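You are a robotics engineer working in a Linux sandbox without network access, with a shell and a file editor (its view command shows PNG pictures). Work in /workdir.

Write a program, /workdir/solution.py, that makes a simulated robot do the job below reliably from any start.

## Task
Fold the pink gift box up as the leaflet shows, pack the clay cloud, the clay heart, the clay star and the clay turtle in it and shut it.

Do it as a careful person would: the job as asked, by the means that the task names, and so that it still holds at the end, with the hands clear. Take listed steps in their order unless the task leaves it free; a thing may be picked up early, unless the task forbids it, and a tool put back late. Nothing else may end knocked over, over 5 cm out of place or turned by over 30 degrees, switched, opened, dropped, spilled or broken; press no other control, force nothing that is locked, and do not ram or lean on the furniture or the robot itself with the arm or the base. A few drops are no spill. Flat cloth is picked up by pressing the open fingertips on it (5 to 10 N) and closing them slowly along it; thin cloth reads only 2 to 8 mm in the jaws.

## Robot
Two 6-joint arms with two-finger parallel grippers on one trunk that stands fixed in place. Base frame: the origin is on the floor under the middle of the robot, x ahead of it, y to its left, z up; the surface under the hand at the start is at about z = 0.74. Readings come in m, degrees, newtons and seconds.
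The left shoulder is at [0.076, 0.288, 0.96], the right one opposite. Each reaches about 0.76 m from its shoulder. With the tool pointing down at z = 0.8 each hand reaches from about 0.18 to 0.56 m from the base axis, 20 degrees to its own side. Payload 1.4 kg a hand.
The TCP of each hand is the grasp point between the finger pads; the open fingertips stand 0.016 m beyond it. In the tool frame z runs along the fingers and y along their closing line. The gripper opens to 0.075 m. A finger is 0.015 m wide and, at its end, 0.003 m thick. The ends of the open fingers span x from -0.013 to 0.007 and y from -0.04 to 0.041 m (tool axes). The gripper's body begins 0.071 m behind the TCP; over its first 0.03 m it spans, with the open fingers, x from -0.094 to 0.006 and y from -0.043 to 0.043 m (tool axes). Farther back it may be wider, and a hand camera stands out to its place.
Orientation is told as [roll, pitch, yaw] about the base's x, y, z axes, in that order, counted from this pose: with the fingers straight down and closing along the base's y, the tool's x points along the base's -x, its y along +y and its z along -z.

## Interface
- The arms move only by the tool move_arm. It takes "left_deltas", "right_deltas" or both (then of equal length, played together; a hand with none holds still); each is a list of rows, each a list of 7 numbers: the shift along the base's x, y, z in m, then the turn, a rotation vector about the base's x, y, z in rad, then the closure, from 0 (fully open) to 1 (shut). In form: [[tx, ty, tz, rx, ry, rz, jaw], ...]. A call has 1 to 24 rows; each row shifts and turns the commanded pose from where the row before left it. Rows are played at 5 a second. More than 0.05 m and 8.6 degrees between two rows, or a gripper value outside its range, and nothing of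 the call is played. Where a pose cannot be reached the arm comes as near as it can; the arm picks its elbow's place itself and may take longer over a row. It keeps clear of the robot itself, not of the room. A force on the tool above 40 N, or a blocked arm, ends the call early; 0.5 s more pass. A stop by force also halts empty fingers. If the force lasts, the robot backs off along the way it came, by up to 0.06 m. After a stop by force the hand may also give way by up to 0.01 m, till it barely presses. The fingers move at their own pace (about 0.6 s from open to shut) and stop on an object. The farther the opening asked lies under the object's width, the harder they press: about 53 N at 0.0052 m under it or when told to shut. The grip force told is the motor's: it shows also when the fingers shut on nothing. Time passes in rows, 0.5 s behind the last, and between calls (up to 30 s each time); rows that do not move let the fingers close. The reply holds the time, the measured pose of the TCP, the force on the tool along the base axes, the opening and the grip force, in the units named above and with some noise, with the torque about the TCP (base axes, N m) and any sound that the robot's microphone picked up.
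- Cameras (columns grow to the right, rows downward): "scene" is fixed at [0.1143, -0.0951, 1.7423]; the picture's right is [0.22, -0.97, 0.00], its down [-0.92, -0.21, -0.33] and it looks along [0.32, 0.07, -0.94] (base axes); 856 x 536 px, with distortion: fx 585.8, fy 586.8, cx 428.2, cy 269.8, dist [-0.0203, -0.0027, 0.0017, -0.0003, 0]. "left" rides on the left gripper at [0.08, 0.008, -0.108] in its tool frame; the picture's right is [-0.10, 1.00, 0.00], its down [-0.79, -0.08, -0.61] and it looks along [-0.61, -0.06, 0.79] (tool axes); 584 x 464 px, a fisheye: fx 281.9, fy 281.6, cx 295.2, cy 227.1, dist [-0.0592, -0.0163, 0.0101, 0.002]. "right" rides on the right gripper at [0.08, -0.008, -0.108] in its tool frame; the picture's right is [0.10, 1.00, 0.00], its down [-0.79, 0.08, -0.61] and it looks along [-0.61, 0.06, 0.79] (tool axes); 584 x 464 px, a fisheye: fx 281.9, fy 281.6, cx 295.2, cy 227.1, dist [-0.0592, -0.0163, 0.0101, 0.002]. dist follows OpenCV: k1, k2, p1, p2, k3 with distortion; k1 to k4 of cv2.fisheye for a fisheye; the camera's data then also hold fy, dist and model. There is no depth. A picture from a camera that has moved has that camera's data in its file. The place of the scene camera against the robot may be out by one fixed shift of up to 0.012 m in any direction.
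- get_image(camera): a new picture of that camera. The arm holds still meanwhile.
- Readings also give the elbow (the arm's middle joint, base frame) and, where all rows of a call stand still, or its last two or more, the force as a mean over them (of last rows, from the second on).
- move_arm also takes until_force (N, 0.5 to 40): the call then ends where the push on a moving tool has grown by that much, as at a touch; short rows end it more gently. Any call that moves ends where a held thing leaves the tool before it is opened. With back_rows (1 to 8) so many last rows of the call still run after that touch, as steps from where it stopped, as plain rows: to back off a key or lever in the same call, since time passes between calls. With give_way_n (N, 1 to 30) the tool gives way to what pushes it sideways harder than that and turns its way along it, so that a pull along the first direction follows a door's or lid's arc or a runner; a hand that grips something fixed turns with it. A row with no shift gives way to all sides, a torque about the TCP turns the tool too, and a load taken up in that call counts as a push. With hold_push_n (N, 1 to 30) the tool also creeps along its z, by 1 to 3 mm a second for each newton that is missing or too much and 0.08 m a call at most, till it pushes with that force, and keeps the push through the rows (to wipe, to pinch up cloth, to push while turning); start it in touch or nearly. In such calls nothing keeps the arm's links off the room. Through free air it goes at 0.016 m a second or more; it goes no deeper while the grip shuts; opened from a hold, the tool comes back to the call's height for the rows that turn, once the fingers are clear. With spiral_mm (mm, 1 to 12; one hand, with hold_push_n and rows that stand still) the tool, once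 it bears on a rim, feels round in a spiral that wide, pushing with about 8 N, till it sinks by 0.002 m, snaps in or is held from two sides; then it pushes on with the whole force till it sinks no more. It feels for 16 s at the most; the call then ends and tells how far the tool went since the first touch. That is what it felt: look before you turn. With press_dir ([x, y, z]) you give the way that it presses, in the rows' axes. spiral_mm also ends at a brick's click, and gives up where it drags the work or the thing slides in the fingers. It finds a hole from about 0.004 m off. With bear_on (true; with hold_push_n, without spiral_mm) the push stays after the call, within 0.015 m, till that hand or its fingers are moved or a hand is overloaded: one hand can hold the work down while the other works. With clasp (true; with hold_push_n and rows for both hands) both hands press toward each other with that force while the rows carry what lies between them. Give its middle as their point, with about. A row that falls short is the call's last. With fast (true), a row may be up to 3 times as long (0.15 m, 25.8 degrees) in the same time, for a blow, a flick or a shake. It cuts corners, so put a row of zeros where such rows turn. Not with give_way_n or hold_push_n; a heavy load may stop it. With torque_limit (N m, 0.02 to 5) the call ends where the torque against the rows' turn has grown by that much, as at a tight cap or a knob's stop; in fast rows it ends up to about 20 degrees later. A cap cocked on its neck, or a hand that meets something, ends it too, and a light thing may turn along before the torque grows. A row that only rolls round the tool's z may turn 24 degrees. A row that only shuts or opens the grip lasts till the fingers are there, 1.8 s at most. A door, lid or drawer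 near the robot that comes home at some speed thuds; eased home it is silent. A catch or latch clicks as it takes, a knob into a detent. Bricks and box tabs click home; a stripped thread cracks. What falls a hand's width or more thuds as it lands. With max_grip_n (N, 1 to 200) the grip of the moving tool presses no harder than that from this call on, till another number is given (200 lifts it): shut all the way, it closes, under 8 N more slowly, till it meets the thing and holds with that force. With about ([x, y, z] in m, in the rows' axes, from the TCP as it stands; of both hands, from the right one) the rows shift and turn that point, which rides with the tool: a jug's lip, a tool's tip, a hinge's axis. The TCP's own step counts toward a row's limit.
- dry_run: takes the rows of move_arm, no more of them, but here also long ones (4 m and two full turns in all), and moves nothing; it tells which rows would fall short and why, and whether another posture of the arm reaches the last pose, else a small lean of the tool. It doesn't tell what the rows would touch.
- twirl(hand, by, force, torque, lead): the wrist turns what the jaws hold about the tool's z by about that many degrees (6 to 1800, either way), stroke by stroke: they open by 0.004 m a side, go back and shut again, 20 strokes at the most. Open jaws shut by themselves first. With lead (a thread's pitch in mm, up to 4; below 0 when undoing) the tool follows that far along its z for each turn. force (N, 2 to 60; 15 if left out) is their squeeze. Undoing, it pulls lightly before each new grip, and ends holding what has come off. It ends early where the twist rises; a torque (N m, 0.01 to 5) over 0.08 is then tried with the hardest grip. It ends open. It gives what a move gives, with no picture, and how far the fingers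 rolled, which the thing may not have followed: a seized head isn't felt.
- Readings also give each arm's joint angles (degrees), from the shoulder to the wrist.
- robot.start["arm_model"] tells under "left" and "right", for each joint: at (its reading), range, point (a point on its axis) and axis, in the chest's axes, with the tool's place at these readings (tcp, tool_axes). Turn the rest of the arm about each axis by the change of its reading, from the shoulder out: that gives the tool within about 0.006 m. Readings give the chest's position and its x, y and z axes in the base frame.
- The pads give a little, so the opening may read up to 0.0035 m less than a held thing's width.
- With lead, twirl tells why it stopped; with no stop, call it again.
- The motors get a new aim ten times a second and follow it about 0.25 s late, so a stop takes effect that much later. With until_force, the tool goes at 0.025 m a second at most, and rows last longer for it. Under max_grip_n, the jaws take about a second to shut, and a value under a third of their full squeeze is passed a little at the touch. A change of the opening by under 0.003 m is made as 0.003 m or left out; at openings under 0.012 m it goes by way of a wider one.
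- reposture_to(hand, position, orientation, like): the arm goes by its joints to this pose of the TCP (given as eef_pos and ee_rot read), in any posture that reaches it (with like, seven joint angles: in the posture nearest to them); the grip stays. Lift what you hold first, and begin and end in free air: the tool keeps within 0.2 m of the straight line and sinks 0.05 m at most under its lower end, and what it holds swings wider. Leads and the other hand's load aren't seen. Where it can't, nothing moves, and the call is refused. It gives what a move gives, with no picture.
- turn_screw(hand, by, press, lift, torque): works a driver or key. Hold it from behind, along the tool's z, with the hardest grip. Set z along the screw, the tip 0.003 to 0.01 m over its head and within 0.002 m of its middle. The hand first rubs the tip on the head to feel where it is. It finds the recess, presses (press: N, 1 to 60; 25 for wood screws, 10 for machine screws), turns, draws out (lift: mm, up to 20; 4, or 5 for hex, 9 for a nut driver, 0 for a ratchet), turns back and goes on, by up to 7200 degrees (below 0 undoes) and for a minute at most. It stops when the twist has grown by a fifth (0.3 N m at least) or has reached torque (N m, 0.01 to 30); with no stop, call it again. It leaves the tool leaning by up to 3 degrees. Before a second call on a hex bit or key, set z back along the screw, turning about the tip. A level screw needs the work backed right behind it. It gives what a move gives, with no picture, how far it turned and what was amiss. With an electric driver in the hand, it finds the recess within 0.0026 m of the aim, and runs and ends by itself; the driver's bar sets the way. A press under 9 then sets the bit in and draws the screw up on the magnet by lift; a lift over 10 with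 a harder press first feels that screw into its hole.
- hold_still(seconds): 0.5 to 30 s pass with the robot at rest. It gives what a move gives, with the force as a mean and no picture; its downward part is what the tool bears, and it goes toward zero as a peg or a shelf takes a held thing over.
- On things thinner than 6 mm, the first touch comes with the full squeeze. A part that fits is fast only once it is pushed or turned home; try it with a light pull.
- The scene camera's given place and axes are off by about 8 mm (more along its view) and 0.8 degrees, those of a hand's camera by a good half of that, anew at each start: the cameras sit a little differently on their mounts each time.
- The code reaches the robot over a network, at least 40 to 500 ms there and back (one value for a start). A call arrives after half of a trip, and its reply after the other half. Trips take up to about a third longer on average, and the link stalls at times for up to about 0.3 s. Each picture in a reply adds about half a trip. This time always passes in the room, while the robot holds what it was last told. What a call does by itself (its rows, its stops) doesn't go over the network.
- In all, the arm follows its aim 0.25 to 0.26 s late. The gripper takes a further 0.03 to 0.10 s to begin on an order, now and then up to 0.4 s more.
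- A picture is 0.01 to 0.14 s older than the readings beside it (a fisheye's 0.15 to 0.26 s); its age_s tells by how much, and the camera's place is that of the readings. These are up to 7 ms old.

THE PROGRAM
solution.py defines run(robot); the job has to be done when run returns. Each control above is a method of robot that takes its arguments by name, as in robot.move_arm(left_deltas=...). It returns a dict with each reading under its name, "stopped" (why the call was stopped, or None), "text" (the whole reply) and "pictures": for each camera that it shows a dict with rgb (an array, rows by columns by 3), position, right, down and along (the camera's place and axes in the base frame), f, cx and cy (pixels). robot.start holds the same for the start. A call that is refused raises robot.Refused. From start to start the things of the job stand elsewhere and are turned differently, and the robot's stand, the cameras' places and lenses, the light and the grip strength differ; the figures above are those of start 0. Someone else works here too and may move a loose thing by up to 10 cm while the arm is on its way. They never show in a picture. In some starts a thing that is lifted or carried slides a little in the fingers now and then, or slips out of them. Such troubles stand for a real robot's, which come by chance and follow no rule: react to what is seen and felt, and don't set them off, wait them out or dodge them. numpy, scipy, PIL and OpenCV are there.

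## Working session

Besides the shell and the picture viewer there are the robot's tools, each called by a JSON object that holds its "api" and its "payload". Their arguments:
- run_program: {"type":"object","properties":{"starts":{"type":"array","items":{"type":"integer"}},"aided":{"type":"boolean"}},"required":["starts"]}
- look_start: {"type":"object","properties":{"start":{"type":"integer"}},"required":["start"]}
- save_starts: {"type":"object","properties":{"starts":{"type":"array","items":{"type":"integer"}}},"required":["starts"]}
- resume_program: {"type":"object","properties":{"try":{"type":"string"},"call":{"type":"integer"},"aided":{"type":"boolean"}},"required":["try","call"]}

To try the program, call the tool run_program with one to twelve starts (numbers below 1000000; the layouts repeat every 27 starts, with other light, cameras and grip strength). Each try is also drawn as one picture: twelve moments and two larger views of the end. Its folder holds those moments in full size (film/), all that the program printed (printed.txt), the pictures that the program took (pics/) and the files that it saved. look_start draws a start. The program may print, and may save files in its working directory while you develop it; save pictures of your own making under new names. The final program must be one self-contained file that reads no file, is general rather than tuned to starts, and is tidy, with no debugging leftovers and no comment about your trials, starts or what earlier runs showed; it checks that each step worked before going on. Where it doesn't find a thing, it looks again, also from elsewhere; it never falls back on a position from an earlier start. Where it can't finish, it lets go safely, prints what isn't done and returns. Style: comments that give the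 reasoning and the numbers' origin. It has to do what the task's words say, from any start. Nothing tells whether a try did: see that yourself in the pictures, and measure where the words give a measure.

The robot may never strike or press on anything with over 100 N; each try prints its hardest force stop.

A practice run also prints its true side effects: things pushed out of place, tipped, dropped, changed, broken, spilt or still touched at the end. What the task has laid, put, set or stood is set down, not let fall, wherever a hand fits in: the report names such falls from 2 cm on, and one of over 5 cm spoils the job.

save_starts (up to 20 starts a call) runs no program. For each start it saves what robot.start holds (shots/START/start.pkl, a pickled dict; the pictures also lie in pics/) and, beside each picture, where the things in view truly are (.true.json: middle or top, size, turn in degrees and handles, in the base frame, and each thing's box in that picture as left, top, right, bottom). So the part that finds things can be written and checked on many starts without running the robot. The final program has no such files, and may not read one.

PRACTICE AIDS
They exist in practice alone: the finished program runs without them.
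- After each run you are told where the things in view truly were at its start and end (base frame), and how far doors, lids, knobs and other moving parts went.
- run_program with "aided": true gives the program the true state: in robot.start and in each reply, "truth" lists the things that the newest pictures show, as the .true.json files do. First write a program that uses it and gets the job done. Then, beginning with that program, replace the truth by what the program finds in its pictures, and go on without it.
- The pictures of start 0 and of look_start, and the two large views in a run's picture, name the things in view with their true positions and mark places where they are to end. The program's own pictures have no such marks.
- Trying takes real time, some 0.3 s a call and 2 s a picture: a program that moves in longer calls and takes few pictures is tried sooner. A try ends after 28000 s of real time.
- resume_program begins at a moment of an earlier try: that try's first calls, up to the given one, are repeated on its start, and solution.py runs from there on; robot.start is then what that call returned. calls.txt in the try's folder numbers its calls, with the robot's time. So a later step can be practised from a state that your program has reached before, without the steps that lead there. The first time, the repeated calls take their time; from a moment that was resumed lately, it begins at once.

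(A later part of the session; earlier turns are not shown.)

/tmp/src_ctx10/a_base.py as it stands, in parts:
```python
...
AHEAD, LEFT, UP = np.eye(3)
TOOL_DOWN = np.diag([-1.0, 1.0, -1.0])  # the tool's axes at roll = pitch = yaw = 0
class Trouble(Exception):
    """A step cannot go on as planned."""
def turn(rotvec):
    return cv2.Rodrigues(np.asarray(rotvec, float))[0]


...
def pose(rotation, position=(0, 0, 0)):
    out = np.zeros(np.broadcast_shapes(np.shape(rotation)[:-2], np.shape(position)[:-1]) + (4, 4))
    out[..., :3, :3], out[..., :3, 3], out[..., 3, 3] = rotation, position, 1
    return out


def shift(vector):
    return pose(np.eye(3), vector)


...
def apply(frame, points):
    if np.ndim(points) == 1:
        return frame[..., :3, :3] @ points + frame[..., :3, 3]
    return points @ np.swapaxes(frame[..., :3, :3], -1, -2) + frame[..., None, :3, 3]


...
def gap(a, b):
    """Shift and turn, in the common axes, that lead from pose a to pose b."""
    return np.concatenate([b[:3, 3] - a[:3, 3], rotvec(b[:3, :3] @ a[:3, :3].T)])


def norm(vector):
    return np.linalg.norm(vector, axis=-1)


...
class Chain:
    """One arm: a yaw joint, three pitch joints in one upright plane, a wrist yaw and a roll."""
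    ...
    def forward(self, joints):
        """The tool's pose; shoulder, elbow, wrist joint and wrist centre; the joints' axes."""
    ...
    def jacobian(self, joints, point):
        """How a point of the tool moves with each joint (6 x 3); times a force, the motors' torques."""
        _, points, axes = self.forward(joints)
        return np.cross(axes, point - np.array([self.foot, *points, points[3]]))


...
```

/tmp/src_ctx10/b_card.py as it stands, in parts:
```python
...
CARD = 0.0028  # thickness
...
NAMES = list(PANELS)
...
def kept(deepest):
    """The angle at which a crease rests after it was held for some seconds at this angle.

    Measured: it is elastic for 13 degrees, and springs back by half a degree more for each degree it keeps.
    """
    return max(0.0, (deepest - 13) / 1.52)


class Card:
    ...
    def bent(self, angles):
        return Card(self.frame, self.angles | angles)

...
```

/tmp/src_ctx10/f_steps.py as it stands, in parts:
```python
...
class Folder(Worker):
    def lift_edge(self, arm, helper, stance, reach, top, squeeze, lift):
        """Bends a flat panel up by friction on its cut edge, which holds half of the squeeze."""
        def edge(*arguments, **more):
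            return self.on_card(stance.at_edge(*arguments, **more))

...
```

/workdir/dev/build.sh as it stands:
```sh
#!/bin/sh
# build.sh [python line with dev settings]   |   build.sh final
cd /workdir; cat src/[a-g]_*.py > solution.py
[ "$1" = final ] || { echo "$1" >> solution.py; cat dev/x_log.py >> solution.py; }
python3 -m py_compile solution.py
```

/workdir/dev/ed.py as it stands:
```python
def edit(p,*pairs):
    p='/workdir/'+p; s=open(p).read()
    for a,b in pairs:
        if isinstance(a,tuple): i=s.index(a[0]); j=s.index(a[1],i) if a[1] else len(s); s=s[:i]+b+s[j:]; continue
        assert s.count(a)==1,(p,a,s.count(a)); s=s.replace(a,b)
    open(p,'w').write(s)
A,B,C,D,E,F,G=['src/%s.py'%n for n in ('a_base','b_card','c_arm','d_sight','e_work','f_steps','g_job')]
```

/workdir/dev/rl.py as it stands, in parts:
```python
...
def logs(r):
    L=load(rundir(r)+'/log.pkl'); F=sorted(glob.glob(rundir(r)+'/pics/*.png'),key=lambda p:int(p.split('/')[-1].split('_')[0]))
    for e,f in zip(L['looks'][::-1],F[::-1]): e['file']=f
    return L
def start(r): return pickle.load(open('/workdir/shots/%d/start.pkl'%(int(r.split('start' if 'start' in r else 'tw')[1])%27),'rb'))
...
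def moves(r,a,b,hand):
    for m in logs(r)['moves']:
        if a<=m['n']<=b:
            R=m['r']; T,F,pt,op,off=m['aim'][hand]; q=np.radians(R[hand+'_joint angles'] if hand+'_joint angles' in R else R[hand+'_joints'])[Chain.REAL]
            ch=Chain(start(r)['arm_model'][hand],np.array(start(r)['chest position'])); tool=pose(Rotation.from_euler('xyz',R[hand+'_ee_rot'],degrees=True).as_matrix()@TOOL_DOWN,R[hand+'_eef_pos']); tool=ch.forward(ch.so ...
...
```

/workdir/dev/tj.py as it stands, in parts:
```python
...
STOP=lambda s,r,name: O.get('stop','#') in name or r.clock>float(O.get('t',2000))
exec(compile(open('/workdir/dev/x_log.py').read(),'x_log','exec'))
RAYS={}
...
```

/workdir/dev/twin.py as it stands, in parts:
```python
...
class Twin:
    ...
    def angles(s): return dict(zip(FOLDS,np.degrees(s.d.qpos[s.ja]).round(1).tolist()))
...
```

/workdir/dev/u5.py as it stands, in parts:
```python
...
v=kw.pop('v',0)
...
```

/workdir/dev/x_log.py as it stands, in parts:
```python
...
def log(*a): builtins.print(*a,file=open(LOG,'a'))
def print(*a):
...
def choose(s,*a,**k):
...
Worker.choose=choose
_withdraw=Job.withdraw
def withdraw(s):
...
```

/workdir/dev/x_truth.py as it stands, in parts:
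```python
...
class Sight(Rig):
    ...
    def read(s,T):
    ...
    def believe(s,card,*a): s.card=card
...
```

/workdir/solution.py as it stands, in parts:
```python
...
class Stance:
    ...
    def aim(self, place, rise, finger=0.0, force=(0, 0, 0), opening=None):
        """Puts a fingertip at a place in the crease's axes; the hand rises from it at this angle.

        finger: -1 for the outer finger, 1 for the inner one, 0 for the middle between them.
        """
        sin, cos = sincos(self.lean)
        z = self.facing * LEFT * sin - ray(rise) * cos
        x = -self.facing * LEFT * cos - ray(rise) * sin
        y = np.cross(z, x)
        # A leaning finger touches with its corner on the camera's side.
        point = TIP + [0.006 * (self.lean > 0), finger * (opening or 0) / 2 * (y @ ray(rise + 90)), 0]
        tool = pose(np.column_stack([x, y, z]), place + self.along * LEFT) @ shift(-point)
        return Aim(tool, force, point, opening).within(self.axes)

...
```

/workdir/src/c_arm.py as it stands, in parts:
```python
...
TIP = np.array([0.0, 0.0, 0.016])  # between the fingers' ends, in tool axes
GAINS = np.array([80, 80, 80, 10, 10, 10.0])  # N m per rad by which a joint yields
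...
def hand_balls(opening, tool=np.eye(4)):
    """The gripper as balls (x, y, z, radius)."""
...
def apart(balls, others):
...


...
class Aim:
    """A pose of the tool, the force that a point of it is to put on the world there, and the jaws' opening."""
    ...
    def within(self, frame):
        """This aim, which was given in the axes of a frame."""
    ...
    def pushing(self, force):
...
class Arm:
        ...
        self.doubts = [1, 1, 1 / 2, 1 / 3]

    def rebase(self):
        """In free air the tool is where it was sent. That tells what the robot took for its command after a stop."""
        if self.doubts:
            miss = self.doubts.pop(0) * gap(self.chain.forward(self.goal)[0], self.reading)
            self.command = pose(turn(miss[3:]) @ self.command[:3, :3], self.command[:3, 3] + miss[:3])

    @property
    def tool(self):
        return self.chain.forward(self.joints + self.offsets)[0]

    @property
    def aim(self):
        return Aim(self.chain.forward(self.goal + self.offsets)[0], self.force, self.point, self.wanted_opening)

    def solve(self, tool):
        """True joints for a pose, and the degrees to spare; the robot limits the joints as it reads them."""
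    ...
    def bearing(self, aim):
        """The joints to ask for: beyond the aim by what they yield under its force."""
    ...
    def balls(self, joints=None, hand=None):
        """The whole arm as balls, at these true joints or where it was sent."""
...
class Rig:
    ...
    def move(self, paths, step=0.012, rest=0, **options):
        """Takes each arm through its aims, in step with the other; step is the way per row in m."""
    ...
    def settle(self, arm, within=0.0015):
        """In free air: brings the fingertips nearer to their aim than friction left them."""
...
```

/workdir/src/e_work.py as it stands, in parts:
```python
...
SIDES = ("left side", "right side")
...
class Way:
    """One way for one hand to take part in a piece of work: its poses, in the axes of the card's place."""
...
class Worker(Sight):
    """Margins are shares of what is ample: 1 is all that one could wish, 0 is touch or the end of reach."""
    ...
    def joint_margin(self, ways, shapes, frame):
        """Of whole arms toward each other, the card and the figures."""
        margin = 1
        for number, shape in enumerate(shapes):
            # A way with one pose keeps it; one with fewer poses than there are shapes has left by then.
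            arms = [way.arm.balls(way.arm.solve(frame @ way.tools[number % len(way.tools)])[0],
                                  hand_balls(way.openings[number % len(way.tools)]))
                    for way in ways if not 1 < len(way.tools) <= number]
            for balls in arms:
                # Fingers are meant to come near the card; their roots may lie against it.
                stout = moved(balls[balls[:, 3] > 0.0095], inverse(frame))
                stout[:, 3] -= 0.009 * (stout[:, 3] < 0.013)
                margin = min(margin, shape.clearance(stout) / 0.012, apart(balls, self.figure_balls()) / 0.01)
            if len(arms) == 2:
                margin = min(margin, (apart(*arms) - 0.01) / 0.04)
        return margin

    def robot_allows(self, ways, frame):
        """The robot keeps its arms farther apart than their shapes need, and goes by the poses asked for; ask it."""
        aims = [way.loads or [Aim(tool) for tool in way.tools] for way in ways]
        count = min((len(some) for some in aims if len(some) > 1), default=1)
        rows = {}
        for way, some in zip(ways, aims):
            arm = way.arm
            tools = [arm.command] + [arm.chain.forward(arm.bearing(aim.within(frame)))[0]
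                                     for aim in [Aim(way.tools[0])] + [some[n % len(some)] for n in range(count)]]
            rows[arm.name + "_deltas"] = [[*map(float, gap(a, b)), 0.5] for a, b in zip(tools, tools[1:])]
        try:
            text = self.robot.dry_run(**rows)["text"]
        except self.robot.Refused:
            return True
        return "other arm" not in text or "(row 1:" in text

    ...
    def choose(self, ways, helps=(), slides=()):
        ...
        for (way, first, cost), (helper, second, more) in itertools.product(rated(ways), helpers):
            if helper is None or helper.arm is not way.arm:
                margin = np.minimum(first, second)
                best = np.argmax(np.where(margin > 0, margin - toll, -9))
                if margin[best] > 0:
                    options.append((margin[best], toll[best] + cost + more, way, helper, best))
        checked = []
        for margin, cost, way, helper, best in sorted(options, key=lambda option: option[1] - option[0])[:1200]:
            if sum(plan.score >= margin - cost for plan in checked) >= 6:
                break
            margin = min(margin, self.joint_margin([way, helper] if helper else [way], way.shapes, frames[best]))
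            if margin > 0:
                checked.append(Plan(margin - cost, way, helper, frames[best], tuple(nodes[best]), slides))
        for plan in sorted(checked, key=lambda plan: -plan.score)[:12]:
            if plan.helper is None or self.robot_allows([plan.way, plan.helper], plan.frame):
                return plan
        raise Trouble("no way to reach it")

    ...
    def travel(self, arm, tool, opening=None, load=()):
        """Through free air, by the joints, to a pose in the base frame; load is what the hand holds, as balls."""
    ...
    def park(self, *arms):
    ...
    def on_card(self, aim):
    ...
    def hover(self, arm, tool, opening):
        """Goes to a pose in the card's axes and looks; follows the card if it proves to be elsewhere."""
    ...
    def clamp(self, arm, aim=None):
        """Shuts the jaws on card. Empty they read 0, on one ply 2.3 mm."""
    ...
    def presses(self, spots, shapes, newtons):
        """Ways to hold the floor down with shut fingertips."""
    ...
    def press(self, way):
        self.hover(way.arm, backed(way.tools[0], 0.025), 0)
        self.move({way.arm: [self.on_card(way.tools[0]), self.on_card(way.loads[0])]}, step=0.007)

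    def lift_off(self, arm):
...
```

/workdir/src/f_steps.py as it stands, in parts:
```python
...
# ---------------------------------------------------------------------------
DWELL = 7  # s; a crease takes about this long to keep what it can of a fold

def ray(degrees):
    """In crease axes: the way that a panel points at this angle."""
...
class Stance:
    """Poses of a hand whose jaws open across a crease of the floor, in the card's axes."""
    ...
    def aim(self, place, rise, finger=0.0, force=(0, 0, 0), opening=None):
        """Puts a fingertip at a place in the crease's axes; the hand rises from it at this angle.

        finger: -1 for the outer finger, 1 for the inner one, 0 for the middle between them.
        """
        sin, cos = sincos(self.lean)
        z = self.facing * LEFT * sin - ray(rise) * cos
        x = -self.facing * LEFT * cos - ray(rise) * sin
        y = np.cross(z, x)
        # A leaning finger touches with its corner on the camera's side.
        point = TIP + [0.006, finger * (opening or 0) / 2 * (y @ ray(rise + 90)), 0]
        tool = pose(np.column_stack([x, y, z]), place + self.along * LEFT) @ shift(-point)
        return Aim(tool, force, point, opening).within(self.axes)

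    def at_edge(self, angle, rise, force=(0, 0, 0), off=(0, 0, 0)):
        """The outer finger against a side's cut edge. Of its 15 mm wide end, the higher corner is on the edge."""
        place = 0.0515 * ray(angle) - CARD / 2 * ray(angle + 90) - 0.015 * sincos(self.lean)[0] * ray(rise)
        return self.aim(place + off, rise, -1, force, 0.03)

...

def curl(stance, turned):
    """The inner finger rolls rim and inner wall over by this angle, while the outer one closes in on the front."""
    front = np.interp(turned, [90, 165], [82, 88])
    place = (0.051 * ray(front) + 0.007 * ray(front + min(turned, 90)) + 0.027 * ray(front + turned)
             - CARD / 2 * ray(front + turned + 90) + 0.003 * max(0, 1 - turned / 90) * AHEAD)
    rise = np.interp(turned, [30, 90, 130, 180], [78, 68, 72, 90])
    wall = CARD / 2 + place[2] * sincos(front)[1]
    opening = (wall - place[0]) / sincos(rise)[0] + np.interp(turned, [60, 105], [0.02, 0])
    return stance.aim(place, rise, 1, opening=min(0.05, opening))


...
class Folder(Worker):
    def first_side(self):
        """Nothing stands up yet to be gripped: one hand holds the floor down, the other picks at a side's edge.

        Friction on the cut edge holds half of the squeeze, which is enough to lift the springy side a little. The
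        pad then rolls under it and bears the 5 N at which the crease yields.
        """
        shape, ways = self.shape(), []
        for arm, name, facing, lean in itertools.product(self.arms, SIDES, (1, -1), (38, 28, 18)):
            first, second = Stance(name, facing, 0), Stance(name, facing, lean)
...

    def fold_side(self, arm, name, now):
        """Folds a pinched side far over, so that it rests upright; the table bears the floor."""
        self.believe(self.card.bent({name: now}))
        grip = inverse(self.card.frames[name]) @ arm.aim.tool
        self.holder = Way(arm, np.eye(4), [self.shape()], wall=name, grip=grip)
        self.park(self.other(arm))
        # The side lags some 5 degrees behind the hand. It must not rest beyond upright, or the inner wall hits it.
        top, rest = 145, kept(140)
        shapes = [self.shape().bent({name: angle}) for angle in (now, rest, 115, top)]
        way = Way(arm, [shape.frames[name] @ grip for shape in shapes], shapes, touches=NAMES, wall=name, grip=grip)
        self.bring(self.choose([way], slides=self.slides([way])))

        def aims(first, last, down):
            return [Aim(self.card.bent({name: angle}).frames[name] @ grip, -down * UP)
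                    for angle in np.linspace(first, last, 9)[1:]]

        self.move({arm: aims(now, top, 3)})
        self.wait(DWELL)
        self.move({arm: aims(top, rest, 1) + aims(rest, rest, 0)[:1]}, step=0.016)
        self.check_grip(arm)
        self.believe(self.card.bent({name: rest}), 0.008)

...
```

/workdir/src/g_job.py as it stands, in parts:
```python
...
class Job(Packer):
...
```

```bash
cd /workdir; cat > /tmp/e.py <<'E'
exec(open('/workdir/dev/ed.py').read())
edit(F,
("point = TIP + [0.006,","point = TIP + [0.006 * (self.lean > 0),"),
(('    def at_edge(','def curl'),'''    def at_edge(self, angle, force=(0, 0, 0), off=(0, 0, 0)):
        """The outer finger against a side's cut edge."""
        return self.aim(0.0515 * ray(angle) - CARD / 2 * ray(angle + 90) + off, 80 + 0.3 * angle, -1, force, 0.025)

    def lifts(self, squeeze):
        """Friction on the edge holds half of the squeeze; the crease yields to 5 N there."""
        return [self.at_edge(0, (-6, 0, -3)), self.at_edge(0, (-squeeze, 0, -1.5))] + [
            self.at_edge(angle, min(angle / 3, 4.8) * ray(angle + 90) - squeeze * ray(angle)) for angle in (6, 15, 28, 40)]

    def under(self, out, angle):
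        """The outer finger under the panel; the hand cannot lie much flatter than 42 degrees."""
        return self.aim(out * ray(angle) - CARD / 2 * ray(angle + 90), max(42, angle), -1,
                        max(0, angle - 10) / 10 * ray(angle + 90), 0.025)


'''),
(('    def first_side(','    def fold_side('),'''    def lift_edge(self, way, helper):
        """Bends a flat side up by its cut edge, far enough that it stays off the table."""
        arm, stance, hold = way.arm, way.first, helper.arm.aim
        lifts = [self.on_card(aim) for aim in stance.lifts(SQUEEZE + 8 * self.fickle)]
        self.move({arm: [self.on_card(stance.at_edge(0, (0, 0, -down), (0.009, 0, above)))
                         for down, above in ((0, 0.003), (3, 0))]}, step=0.005)
        # The table's friction alone would not hold the blank against the squeeze.
        self.move({arm: lifts[:2], helper.arm: hold.pushing(hold.force - 0.3 * lifts[1].force)}, step=0.005)
        self.move({arm: lifts[2:]}, step=0.003, rest=5)
        missed = norm(apply(arm.tool, arm.point) - apply(arm.aim.tool, arm.point))
        self.move({arm: [arm.aim.pushing((0, 0, 0)), self.on_card(stance.at_edge(0, off=(0.012, 0, 0.035)))],
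                   helper.arm: hold})
        if missed > 0.025:
            raise Trouble(f"the {stance.name} has slipped off the finger")
        self.believe(self.card.bent({stance.name: kept(38)}))

    def first_side(self):
        """Nothing stands up yet to be gripped: one hand holds the floor down, the other picks at a side's edge."""
        shape, ways = self.shape(), []
        for arm, name, facing, lean in itertools.product(self.arms, SIDES, (1, -1), (38, 28, 18)):
            first, second = Stance(name, facing, 0 if lean > 30 else 15), Stance(name, facing, lean)
            loads = first.lifts(SQUEEZE + 4)[1::2] + [second.under(0.022, 55)]
            aims = [loads[0], loads[2], second.under(0.066, 5), loads[3]]
            ways.append(Way(arm, [aim.tool for aim in aims], [shape] * 4, 0.025, NAMES, (38 - lean) / 100,
                            first=first, second=second, loads=loads))
        helps = self.presses([(0, -0.03), (0, 0.03)], [shape], 24)
        for way in helps:
            way.loads = [way.loads[0].pushing([0, -4 * np.sign(apply(way.tools[0], TIP)[1]), -24])] + way.loads
        _, way, helper, *_ = self.choose(ways, helps)
        arm, stance, name = way.arm, way.second, way.first.name
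        self.park(arm)
        self.press(helper)
        self.hover(arm, way.first.at_edge(0, off=(0.009, 0, 0.015)).tool, 0.025)
        if self.card.angles[name] < 13:
            self.lift_edge(way, helper)
        self.travel(arm, self.card.frame @ shift(0.008 * UP) @ stance.under(0.066, 5).tool)
        self.settle(arm)
        self.move({arm: [self.on_card(stance.under(out, angle)) for out, angle in (
            (0.06, 5), (0.044, 6), (0.039, 17), (0.035, 27), (0.03, 37), (0.024, 47), (0.022, 55))]}, step=0.007)
        self.believe(self.card.bent({name: kept(55)}))
        self.clamp(arm, self.on_card(stance.aim(0.022 * ray(55), 55)))
        self.lift_off(helper.arm)
        self.fold_side(arm, name, 55)

'''),
('DWELL = 7 ','SQUEEZE = 12.5  # N along a side against its cut edge\nDWELL = 7 '))
edit(E,
('self.on_card(way.loads[0])]','self.on_card(way.loads[-1])]'),
('''        aims = [way.loads or [Aim(tool) for tool in way.tools] for way in ways]
        count = min((len(some) for some in aims if len(some) > 1), default=1)
''','''        aims = [way.loads or [Aim(tool) for tool in way.tools] for way in ways]
        count = len(aims[0]) if ways[1].loads or len(aims[1]) == 1 else min(map(len, aims))
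'''),
('[some[n % len(some)] for n in range(count)]]','[some[n if len(some) >= count else 0] for n in range(count)]]'),
('''                margin = min(margin, (apart(*arms) - 0.01) / 0.04)
''','''                margin = min(margin, (apart(*arms) - 0.01) / 0.04)
        if all(way.loads for way in ways) and margin > 0:
            # The robot keeps the poses that are asked for apart, and under a load these lie far beyond the true ones.
            for aims in itertools.product(ways[0].loads, ways[1].loads[:1]):
                arms = [way.arm.balls(way.arm.bearing(aim.within(frame)) + way.arm.offsets, hand_balls(way.openings[0]))
                        for way, aim in zip(ways, aims)]
                margin = min(margin, apart(*arms) / 0.08)
'''),
('if sum(plan.score >= margin - cost for plan in checked) >= 6:','if sum(plan.score >= margin - cost for plan in checked) >= 12:'),
('key=lambda plan: -plan.score)[:12]:','key=lambda plan: -plan.score)[:40]:'))
edit(C,(('    def rebase(self):','    @property'),'''    def rebase(self):
        """In free air the tool is where it was sent. That shows it if the robot has cut rows short unnoticed."""
        miss = gap(self.chain.forward(self.goal)[0], self.reading)
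        if norm(miss * [1, 1, 1, 0.2, 0.2, 0.2]) > 0.011:
            self.doubts = [1, 1 / 2, 1 / 3]
        if self.doubts:
            miss *= self.doubts.pop(0)
            self.command = pose(turn(miss[3:]) @ self.command[:3, :3], self.command[:3, 3] + miss[:3])

'''))
edit('dev/x_log.py',("_withdraw=Job.withdraw","""_allows=Worker.robot_allows
def allows(s,*a):
    ok=_allows(s,*a)
    if not ok: log('   refused by dry run')
    return ok
Worker.robot_allows=allows
_rebase=Arm.rebase
def rebase(s):
    miss=gap(s.chain.forward(s.goal)[0],s.reading)
    if norm(miss*[1,1,1,.2,.2,.2])>.008: log('   rebase',JOB.robot.n,s.name,(miss[:3]*1e3).round(),np.degrees(miss[3:]).round(1))
    _rebase(s)
Arm.rebase=rebase
_withdraw=Job.withdraw"""))
E
python3 /tmp/e.py;  python dev/u5.py 0 .353 -.079 3 v=1 | cut -c1-160 | awk 'NR%2==0'; python dev/u5.py 5 .371 .045 -13 | cut -c1-160
```

```text
8 r 59.9 z 12.7 rise 79  {}
8 r 60.0 z 4.4 rise 79  {}
9 r 60.2 z 2.0 rise 80  {'table|right finger-1': 10.6}
9 r 51.5 z 2.1 rise 79  {'right side|right finger-1': 8.6}
10 r 51.5 z 2.1 rise 79  {'right side|right finger-1': 13.1}
10 r 51.5 z 3.6 rise 81  {'right side|right finger-1': 12.7}
10 r 51.2 z 7.8 rise 82 rs=6 {'right side|right finger-1': 12.8}
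10 r 50.7 z 11.6 rise 83 rs=11 {'right side|right finger-1': 12.8}
10 r 50.0 z 14.6 rise 84 rs=14 {'right side|right finger-1': 12.5}
10 r 49.4 z 16.9 rise 86 rs=17 {'right side|right finger-1': 12.3}
10 r 48.5 z 19.7 rise 87 rs=20 {'right side|right finger-1': 12.2}
10 r 47.2 z 22.9 rise 89 rs=24 {'right side|right finger-1': 12.1}
10 r 45.8 z 25.9 rise 90 rs=28 {'right side|right finger-1': 12.0}
10 r 44.1 z 29.0 rise 88 rs=32 {'right side|right finger-1': 11.8}
10 r 43.8 z 29.5 rise 88 rs=32 {'right side|right finger-1': 11.8}
10 r 43.7 z 29.6 rise 88 rs=32 {'right side|right finger-1': 11.9}
11 r 43.7 z 29.7 rise 88 rs=32 {'right side|right finger-1': 9.9}
11 r 32.2 z 33.9 rise 89 rs=11 {}
11 r 52.4 z 35.5 rise 86 rs=11 {}
11 r 63.2 z 36.6 rise 79 rs=11 {}
12 r 64.0 z 34.9 rise 75 rs=11 {}
12 r 63.9 z 37.2 rise 65 rs=11 {}
12 r 65.2 z 47.2 rise 56 rs=11 {}
12 r 68.9 z 61.7 rise 49 rs=11 {}
12 r 67.6 z 37.0 rise 47 rs=11 {}
12 r 67.6 z 17.7 rise 47 rs=11 {}
13 r 67.9 z 15.3 rise 47 rs=11 {}
13 r 61.3 z 8.3 rise 47 rs=11 {}
13 r 51.2 z 6.9 rise 47 rs=11 {}
13 r 44.9 z 7.8 rise 48 rs=14 {'right side|right finger-1': 1.3}
13 r 43.4 z 11.9 rise 49 rs=19 {'right side|right finger-1': 3.2}
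13 r 39.6 z 15.2 rise 49 rs=26 {'right side|right finger-1': 4.9}
13 r 35.6 z 16.2 rise 51 rs=30 {'right side|right finger-1': 7.7}
13 r 33.0 z 16.3 rise 54 rs=34 {'right side|right finger-1': 7.2}
13 r 32.5 z 16.9 rise 58 rs=36 {'right side|right finger-1': 8.1}
13 r 31.5 z 18.3 rise 62 rs=40 {'right side|right finger-1': 8.2}
14 r 18.3 z 26.8 rise 60 rs=57 {'right side|right finger1': 43.6, 'right side|right finger-1': 47.3}
14 r 19.0 z 26.1 rise 58 rs=55 {'right side|right finger1': 46.2, 'right side|right finger-1': 46.6}
14 r 18.7 z 25.7 rise 58 rs=55 {'right side|right finger1': 47.8, 'right side|right finger-1': 40.5}
14 r 18.3 z 24.7 rise 58 rs=54 {'right side|right finger1': 45.8, 'right side|right finger-1': 46.4}
15 r -43.2 z 3.2 rise 79 rs=54 {'floor|left finger1': 16.1}
15 r -43.1 z 3.2 rise 79 rs=54 {'floor|left finger1': 4.5}
15 r -48.1 z 12.1 rise 78 rs=53 {}
15 r -43.7 z 27.5 rise 78 rs=51 {}
side1  0-15 t=33 [ 0.346 -0.075  2.855] rs=51 
side1 FAILED Trouble('done') [('stop', 15)] ls=54 {'left side|left finger1': 45.7, 'left side|left finger-1': 46.5}
side1  0-15 t=36 [  0.368   0.038 -14.23 ] ls=54 
```

```bash
cd /workdir; dev/build.sh "GUARD=True; RESUME=[('039_start0',178),('039_start5',158)]; STOP=lambda s,r,name: s.fickle>.2"
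```

```text
(no output)
```

{"api": "resume_program", "payload": {"try": "039_start5", "call": 158, "aided": true}}

```text
start 5: the program ran to its end; ended at 428 s after 77 calls; force stops 0; side effects: none; picture: runs/040_start5/film.png
truly, at the start (base frame, m): pink gift box middle [0.371, 0.045, 0.741], turned -103.0 degrees; clay cloud middle [0.484, 0.327, 0.749], turned 79.0 degrees; pink gift box inside top [0.373, 0.045, 0.743], turned -103.0 degrees; clay heart middle [0.391, 0.229, 0.749], turned -161.0 degrees; clay star middle [0.471, -0.209, 0.749], turned 44.0 degrees; clay turtle middle [0.549, -0.179, 0.749], turned 47.0 degrees; pink gift box right side middle [0.347, -0.054, 0.741], turned to -0.0 degrees (shut 90.0, open 0.0); pink gift box left side middle [0.394, 0.144, 0.741], turned to -0.0 degrees (shut 90.0, open 0.0); pink gift box left front ear middle [0.29, 0.169, 0.741], turned to -0.0 degrees (shut 90.0, open 0.0); pink gift box right front ear middle [0.243, -0.029, 0.741], turned to -0.0 degrees (shut 90.0, open 0.0); pink gift box right back ear middle [0.451, -0.079, 0.741], turned to 0.0 degrees (shut 90.0, open 0.0); pink gift box front wall middle [0.267, 0.07, 0.741], turned to -0.0 degrees (shut 90.0, open 0.0); pink gift box wall top middle [0.238, 0.076, 0.741], turned to -0.0 degrees (shut 90.0, open 0.0); pink gift box left back ear middle [0.498, 0.12, 0.741], turned to 0.0 degrees (shut 90.0, open 0.0); pink gift box inner wall middle [0.211, 0.083, 0.741], turned to 0.0 degrees (shut 90.0, open 0.0); pink gift box back wall middle [0.475, 0.02, 0.741], turned to -0.0 degrees (shut 90.0, open 0.0)
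truly, at the end (base frame, m): pink gift box middle [0.354, 0.029, 0.741], turned -102.0 degrees; clay cloud middle [0.484, 0.327, 0.749], turned 79.0 degrees; pink gift box inside top [0.356, 0.029, 0.743], turned -102.0 degrees; clay heart middle [0.26, 0.414, 0.749], turned -84.0 degrees; clay star middle [0.417, 0.413, 0.749], turned -78.0 degrees; clay turtle middle [0.342, 0.403, 0.749], turned 30.0 degrees; pink gift box left front ear middle [0.271, 0.152, 0.742], turned to 0.1 degrees (shut 90.0, open 0.0); pink gift box left side middle [0.376, 0.129, 0.742], turned to 0.0 degrees (shut 90.0, open 0.0); pink gift box right side middle [0.333, -0.07, 0.742], turned to 0.0 degrees (shut 90.0, open 0.0); pink gift box inner wall middle [0.193, 0.064, 0.742], turned to 0.0 degrees (shut 90.0, open 0.0); pink gift box wall top middle [0.221, 0.058, 0.742], turned to 0.0 degrees (shut 90.0, open 0.0); pink gift box front wall middle [0.25, 0.052, 0.742], turned to 0.0 degrees (shut 90.0, open 0.0); pink gift box right front ear middle [0.228, -0.048, 0.742], turned to 0.0 degrees (shut 90.0, open 0.0); pink gift box right back ear middle [0.437, -0.093, 0.742], turned to 0.0 degrees (shut 90.0, open 0.0); pink gift box left back ear middle [0.48, 0.107, 0.742], turned to 0.0 degrees (shut 90.0, open 0.0); pink gift box right lid wing middle [0.543, -0.105, 0.742], turned to 0.0 degrees (shut 90.0, open 0.0)
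truly, parts that move: pink gift box right side turns from 90 (shut) to 0 (open) degrees: -0 at the start, -0 to -0 on the way, 0 at the end; pink gift box left side turns from 90 (shut) to 0 (open) degrees: -0 at the start, -0 to -0 on the way, 0 at the end; pink gift box left front ear turns from 90 (shut) to 0 (open) degrees: -0 at the start, -0 to 0.1 on the way, 0.1 at the end; pink gift box right front ear turns from 90 (shut) to 0 (open) degrees: -0 at the start, -0 to -0 on the way, 0 at the end; pink gift box right back ear turns from 90 (shut) to 0 (open) degrees: 0 at the start, 0 to 0 on the way, 0 at the end; pink gift box front wall turns from 90 (shut) to 0 (open) degrees: -0 at the start, -0 to 0.1 on the way, 0 at the end; pink gift box wall top turns from 90 (shut) to 0 (open) degrees: -0 at the start, -0 to -0 on the way, 0 at the end; pink gift box left back ear turns from 90 (shut) to 0 (open) degrees: 0 at the start, 0 to 0 on the way, 0 at the end
Trouble in raising the first side: the left side has slipped off the finger
Trouble in raising the first side: stopped in row 9 (right hand): the arm was blocked (hand on something outside); the commanded p
Trouble in raising the first side: stopped in row 9 (right hand): the arm was blocked (hand on something outside); the commanded p
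The box is folded, packed and shut.
```

```bash
cd /workdir; cut -c1-200 runs/040_start5/log.txt; cat > /tmp/a.py <<'E'
exec(open('/workdir/dev/rl.py').read())
moves('040_start5',159,176,'left'); print(); moves('040_start5',159,176,'right')
E
python3 /tmp/a.py | cut -c1-200
```

```text
resumed ('039_start5', 158)
  state [  0.373   0.045 -12.991] 
  figs heart [267 417][0 0] star [412 410][0 0] turtle [340 403][0 0] cloud [483 327][0 0]
STEP 158 t=0 raising the first side
   plan  left [  0.37   0.04 -12.99] score 0.92 (None, 0.06) 1.6s
   rebase 160 left [5. 3. 8.] [ 0.  -1.1  0. ]
   look 163 r ok 131/0 [1 0 0] 
   look 167 l ok 103/0 [ 2 -1  0] 
Trouble in raising the first side: the left side has slipped off the finger
   at 171 [('first_side', 1533), ('lift_edge', 1512)]
   look 182 s ok 32/0 x13 [4 0 0] rs=0-8
   look 185 l ok 182/0 [ 2 -2  0] 
   look 189 r ok 192/0 [ 3 -1  0] 
  state [  0.37    0.038 -12.88 ] 
  figs heart [266 408][ 6 -6] star [418 405][ 1 -8] turtle [342 398][ 0 -5] cloud [485 322][ 1 -5]
STEP 190 t=347 raising the first side
   plan  left [  0.37   0.04 -12.88] score 0.66 (None, 0.11) 1.7s
   look 195 r ok 115/3 [ 2 -1  0] 
   !! 196 {'stopped': 'stopped in row 9 (right hand): the arm was blocked (hand on something outside); the commanded pose is now the measured one'}
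Trouble in raising the first side: stopped in row 9 (right hand): the arm was blocked (hand on something outside); the commanded pose is now the measured one
   at 196 [('first_side', 1530), ('press', 1407), ('move', 561), ('play', 589)]
   rebase 201 right [ -9. -11. -12.] [-2.3  1.9 -0.1]
   look 203 s ok 32/0 x13 [5 0 0] rs=0-6
   look 206 l ok 181/0 [ 3 -2 -1] 
   look 210 r ok 193/0 [ 3 -2  0] 
  state [  0.363   0.032 -12.391] 
  figs heart [267 409][ 7 -5] star [412 405][-5 -8] turtle [342 398][ 0 -5] cloud [485 322][ 1 -5]
STEP 211 t=386 raising the first side
   plan  left [  0.36   0.03 -12.39] score 0.66 (None, 0.11) 1.9s
   look 216 r ok 110/3 [ 3 -1  0] 
   !! 217 {'stopped': 'stopped in row 9 (right hand): the arm was blocked (hand on something outside); the commanded pose is now the measured one'}
Trouble in raising the first side: stopped in row 9 (right hand): the arm was blocked (hand on something outside); the commanded pose is now the measured one
   at 217 [('first_side', 1530), ('press', 1407), ('move', 561), ('play', 589)]
   rebase 218 left [ 9. -2. -0.] [ 0.  -0.1 -0.6]
   rebase 222 right [ -8.  -9. -10.] [-2.4  2.  -0.4]
   look 225 s ok 31/0 x13 [5 1 0] rs=0-6
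   rebase 226 left [ 9. -3. -0.] [-0.3  0.1 -1.1]
   look 228 l ok 177/0 [ 4 -2  0] 
   rebase 229 left [11. -3.  0.] [-0.3 -0.4 -0.5]
   look 232 r ok 193/1 [ 4 -1  0] 
  state [  0.358   0.028 -12.039] 
  figs heart [266 410][ 6 -4] star [412 405][-5 -8] turtle [342 398][ 0 -5] cloud [485 322][ 1 -5]
STEP 233 t=426 raising the first side
The box is folded, packed and shut.
160 park/travel tip [255. 323. 218.] off [5. 3. 8.] z [ 0.11  0.02 -0.99] q [ -6. -13. 116.  71.  91.  -2.] F [0. 0. 0.] [2.8, 0.6, 3.0] op 50.6 g 0.2
161 hover/travel tip [255. 323. 218.] off [5. 3. 8.] z [ 0.1   0.02 -0.99] q [ -6. -13. 116.  71.  91.  -2.] F [0. 0. 0.] [1.8, 0.7, 0.2] op 50.6 g 0.1
162 picture/wait tip [255. 323. 218.] off [5. 3. 8.] z [ 0.1   0.02 -0.99] q [ -6. -13. 116.  71.  91.  -2.] F [0. 0. 0.] [1.9, 0.3, 1.7] op 50.6 g 0.1
164 first_side/press tip [254. 323. 218.] off [4. 3. 8.] z [ 0.1   0.02 -0.99] q [ -6. -13. 117.  71.  91.  -2.] F [0. 0. 0.] [1.5, -0.4, 0.0] op 50.6 g 0.0
165 hover/travel tip [401. 168.  22.] off [1. 1. 4.] z [-0.03 -0.17 -0.98] q [17. 42. 96. 42. 81. -3.] F [0. 0. 0.] [-2.9, 0.7, 1.5] op 26.6 g 0.0
166 picture/wait tip [402. 168.  21.] off [2. 1. 4.] z [-0.03 -0.17 -0.98] q [17. 42. 96. 42. 81. -3.] F [0. 0. 0.] [-3.2, 1.0, 0.3] op 26.6 g 0.0
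168 first_side/lift_edge tip [403. 167.   1.] off [ 2.  1. -1.] z [-0.03 -0.16 -0.99] q [17. 45. 96. 39. 81. -2.] F [ 0.  0. -3.] [0.5, -0.2, 6.3] op 26.6 g 0.0
169 first_side/lift_edge tip [395. 123.  12.] off [ -4. -34.  10.] z [-0.07 -0.3  -0.95] q [20. 45. 95. 39. 73.  0.] F [ -3. -12.  -1.] [-1.9, 2.1, 0.7] op 23.8 g 0.1
170 first_side/lift_edge tip [386.  80.  33.] off [-10. -66.   0.] z [-0.03 -0.2  -0.98] q [28. 43. 91. 43. 79.  9.] F [ -3. -12.  -4.] [-1.3, 2.1, 0.5] op 23.8 g 0.0
171 first_side/lift_edge tip [403. 172.  37.] off [ 1.  4. -0.] z [-0.04 -0.16 -0.99] q [16. 40. 94. 46. 81. -2.] F [0. 0. 0.] [-0.2, -0.7, -1.1] op 23.8 g 0.1
172 withdraw/withdraw tip [404. 175.  36.] off [ 1.  3. -0.] z [-0.04 -0.16 -0.99] q [16. 40. 94. 45. 81. -3.] F [0. 0. 0.] [4.8, -2.0, -1.0] op 23.8 g 0.1
173 withdraw/open_and_leave tip [404. 175.  36.] off [ 1.  3. -1.] z [-0.04 -0.16 -0.99] q [16. 40. 94. 45. 81. -3.] F [0. 0. 0.] [2.0, -1.7, -0.6] op 23.8 g 0.0
174 open_and_leave/jaws tip [404. 175.  36.] off [ 1.  3. -1.] z [-0.04 -0.16 -0.99] q [16. 40. 94. 46. 81. -3.] F [0. 0. 0.] [2.7, -0.9, 0.6] op 37.8 g 0.1
175 withdraw/open_and_leave tip [404. 181.  81.] off [-0.  2. -1.] z [-0.04 -0.16 -0.99] q [15. 36. 90. 54. 81. -3.] F [0. 0. 0.] [-0.4, -0.1, -1.8] op 37.8 g 0.1
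176 withdraw/withdraw tip [405. 181.  82.] off [1. 1. 1.] z [-0.04 -0.16 -0.99] q [15. 36. 90. 54. 81. -3.] F [0. 0. 0.] [-0.8, 0.3, -1.2] op 37.8 g 0.1

160 park/travel tip [ 251. -322.  208.] off [ 1. -2. -2.] z [ 0.09 -0.02 -1.  ] q [ -7. -13. 119.  70.  90.   5.] F [0. 0. 0.] [0.0, -0.4, -0.3] op 49.8 g 0.1
161 hover/travel tip [360.  13.  36.] off [1. 2. 7.] z [ 0.27  0.16 -0.95] q [ 42.  32. 113.  19.  92. 101.] F [0. 0. 0.] [-1.1, -1.0, 0.7] op 0.0 g 15.0
162 picture/wait tip [360.  13.  36.] off [1. 2. 7.] z [ 0.27  0.16 -0.95] q [ 42.  32. 113.  19.  92. 101.] F [0. 0. 0.] [-0.9, -2.1, 1.1] op 0.0 g 14.6
164 first_side/press tip [356.   5.  -3.] off [-10. -11.  -8.] z [ 0.24  0.12 -0.96] q [ 42.  38. 113.  16.  93. 100.] F [  0.   0. -24.] [1.7, 1.2, 22.8] op 0.0 g 14.4
165 hover/travel tip [355.   6.  -3.] off [-10. -10.  -8.] z [ 0.24  0.12 -0.96] q [ 42.  38. 113.  15.  93. 100.] F [  0.   0. -24.] [1.8, 1.1, 21.7] op 0.0 g 14.3
166 picture/wait tip [355.   6.  -3.] off [-10. -10.  -8.] z [ 0.24  0.12 -0.96] q [ 42.  38. 113.  15.  93. 100.] F [  0.   0. -24.] [2.0, 1.2, 22.5] op 0.0 g 14.7
168 first_side/lift_edge tip [355.   5.  -3.] off [-10. -10.  -8.] z [ 0.24  0.12 -0.96] q [ 42.  38. 113.  15.  93. 100.] F [  0.   0. -24.] [2.0, 0.8, 20.6] op 0.0 g 15.4
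169 first_side/lift_edge tip [357.   8.  -1.] off [-9. -7. -6.] z [ 0.24  0.13 -0.96] q [ 42.  38. 113.  16.  93. 100.] F [  1.   4. -24.] [-0.5, -2.3, 16.5] op 0.0 g 14.5
170 first_side/lift_edge tip [357.   8.  -1.] off [-9. -7. -6.] z [ 0.24  0.13 -0.96] q [ 42.  38. 113.  16.  93. 100.] F [  1.   4. -24.] [-0.2, -2.4, 18.9] op 0.0 g 14.8
171 first_side/lift_edge tip [356.   3.  -3.] off [ -9. -13.  -8.] z [ 0.23  0.12 -0.97] q [ 41.  38. 113.  16.  93. 100.] F [  0.   0. -24.] [0.5, 0.5, 22.5] op 0.0 g 14.5
172 withdraw/withdraw tip [356.   3.  -3.] off [ -9. -13.  -8.] z [ 0.23  0.12 -0.97] q [ 41.  38. 113.  16.  93. 100.] F [  0.   0. -24.] [0.4, 1.8, 22.4] op 0.0 g 15.0
173 withdraw/open_and_leave tip [356.   3.  -3.] off [ -9. -13.  -8.] z [ 0.23  0.12 -0.97] q [ 41.  38. 113.  16.  93. 100.] F [  0.   0. -24.] [0.2, 1.8, 23.2] op 0.0 g 14.9
174 open_and_leave/jaws tip [356.   3.  -3.] off [ -9. -13.  -8.] z [ 0.23  0.12 -0.97] q [ 41.  38. 113.  16.  93. 100.] F [  0.   0. -24.] [0.3, 2.4, 21.5] op 0.0 g 14.9
175 withdraw/open_and_leave tip [356.   3.  -3.] off [ -9. -13.  -8.] z [ 0.23  0.12 -0.97] q [ 41.  38. 113.  16.  93. 100.] F [  0.   0. -24.] [0.8, 1.7, 23.7] op 0.0 g 14.8
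176 withdraw/withdraw tip [362.   9.   3.] off [5. 6. 6.] z [ 0.24  0.15 -0.96] q [ 41.  37. 113.  15.  92. 100.] F [0. 0. 0.] [-0.4, 1.0, -0.1] op 0.0 g 14.6
```

```bash
cd /workdir; cat > /tmp/a.py <<'E'
exec(open('/workdir/dev/rl.py').read())
def offs(r,a,b,hand):
    ch=Chain(start(r)['arm_model'][hand],np.array(start(r)['chest position']))
    for m in logs(r)['moves']:
        if a<=m['n']<=b:
            R=m['r']; T,F,pt,op,off=m['aim'][hand]; tool=pose(Rotation.from_euler('xyz',R[hand+'_ee_rot'],degrees=True).as_matrix()@TOOL_DOWN,R[hand+'_eef_pos'])
            qa=ch.solve(T)[0]; J=ch.jacobian(qa,apply(T,pt)); qc=qa-off+J@F/GAINS; g=gap(tool,ch.forward(qc)[0])
            print(r,m['n'],'%.0f mm %.0f deg'%(norm(g[:3])*1e3,np.degrees(norm(g[3:]))),g[:3]*1e3,np.degrees(qc-ch.solve(tool)[0]).round(),T[:3,2],R[hand+'_contact_force'],(apply(tool,TIP)*1e3).round())
offs('040_start5',164,164,'right'); offs('040_start5',194,197,'right'); offs('040_start5',217,217,'right'); offs('039_start5',169,169,'left'); offs('039_start0',188,189,'right');offs('039_start0',276,280,'left')
E
python3 /tmp/a.py | cut -c1-220; grep -rhi "blocked" runs/0[0-3]*/log.txt | cut -c1-160 | sort | uniq -c | head
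```

```text
040_start5 164 118 mm 21 deg [-67.95 -75.22 -59.53] [-0.  7.  4. 10.  3. -2.] [ 0.26  0.16 -0.95] [1.7, 1.2, 22.8] [354.   5. 736.]
040_start5 194 2 mm 1 deg [0.5  2.07 0.34] [ 0.  0. -0. -0.  0.  0.] [ 0.12  0.55 -0.83] [0.8, 0.0, 1.5] [356.  -7. 763.]
040_start5 196 151 mm 28 deg [-94.65 -94.39 -69.7 ] [ 0.  7.  5. 15.  2.  2.] [ 0.12  0.55 -0.83] [-0.1, -1.6, 4.8] [359.   7. 743.]
040_start5 197 0 mm 0 deg [-0.2  0.  -0.2] [ 0.  0.  0. -0.  0.  0.] [ 0.12  0.54 -0.84] [-1.7, -0.7, 3.4] [360.   7. 743.]
040_start5 217 147 mm 28 deg [-91.88 -92.75 -67.43] [-0.  7.  4. 16.  1.  3.] [ 0.12  0.55 -0.83] [0.0, -0.4, 4.2] [352.   1. 743.]
039_start5 169 60 mm 13 deg [-17.89 -56.97   8.98] [-4.  0. -0. -2. 13. -3.] [-0.04 -0.17 -0.98] [2.7, 13.2, 1.4] [394. 139. 745.]
039_start0 188 59 mm 14 deg [ 3.84 55.52 19.12] [  3.   0.  -1.  -5. -12.   3.] [ 0.25  0.17 -0.95] [-0.6, -13.2, 2.2] [ 359. -169.  752.]
039_start0 189 73 mm 16 deg [12.   66.52 26.89] [  3.  -1.  -2.  -6. -13.   4.] [ 0.26  0.07 -0.96] [0.2, -13.6, -3.7] [ 359. -166.  763.]
039_start0 276 10 mm 1 deg [-1.48  4.44 -9.21] [ 0.  2. -0. -0. -1.  0.] [ 0.24 -0.19 -0.95] [-1.2, 2.3, 11.0] [345.  63. 746.]
039_start0 277 82 mm 17 deg [ 13.02 -73.56  32.83] [ -3.  -0.  -3. -10.  10.  -4.] [ 0.24 -0.19 -0.95] [-2.9, 16.4, 3.0] [347.  45. 749.]
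039_start0 278 98 mm 20 deg [ 17.18 -86.91  41.65] [ -3.  -1.  -3. -12.  11.  -4.] [ 0.25 -0.09 -0.96] [-2.1, 18.2, -0.7] [347.  42. 760.]
039_start0 279 99 mm 17 deg [ 11.57 -90.57  39.36] [-4. -0. -6. -7.  8. -5.] [ 0.26 -0.01 -0.97] [-0.5, 16.9, -0.4] [347.  42. 757.]
039_start0 280 116 mm 21 deg [  16.78 -105.22   45.09] [ -4.  -1.  -6. -10.  11.  -6.] [ 0.26 -0.02 -0.97] [-0.1, 0.7, 0.0] [343.  54. 755.]
      1    !! 240 {'stopped': "stopped in row 21 (right hand): the arm was blocked (arm near the robot's body); the commanded pose is now the measured one", 'stops so f
      1    !! 276 {'stopped': 'stopped in row 9 (right hand): the arm was blocked (hand on something outside); the commanded pose is now the measured one', 'right hand 
      1    !! 280 {'stopped': 'stopped in row 1 (left hand): the arm was blocked (hand on something outside); the commanded pose is now the measured one'}
      1    !! 49 {'stopped': 'stopped in row 10 (left hand): the arm was blocked (forearm on something outside); the commanded pose is now the measured one', 'stops so 
      1    !! 49 {'stopped': 'stopped in row 10 (left hand): the arm was blocked; the commanded pose is now the measured one', 'head pan, tilt': [4.1, 58.3], 'stops so 
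      1    !! 49 {'stopped': 'stopped in row 13 (left hand): the arm was blocked; the commanded pose is now the measured one', 'stops so far': 1, 'stopped in row 13 (le
      1    !! 50 {'stopped': 'stopped in row 13 (left hand): the arm was blocked; the commanded pose is now the measured one', 'stops so far': 1, 'stopped in row 13 (le
      1    !! 51 {'stopped': 'stopped in row 3 (left hand): the arm was blocked; the commanded pose is now the measured one', 'head pan, tilt': [4.1, 58.3], 'stops so f
      1    !! 51 {'stopped': 'stopped in row 3 (left hand): the arm was blocked; the commanded pose is now the measured one', 'stops so far': 2, 'stopped in row 3 (left
      1    !! 53 {'stopped': 'stopped in row 4 (left hand): the arm was blocked; the commanded pose is now the measured one', 'stops so far': 2, 'stopped in row 4 (left
```

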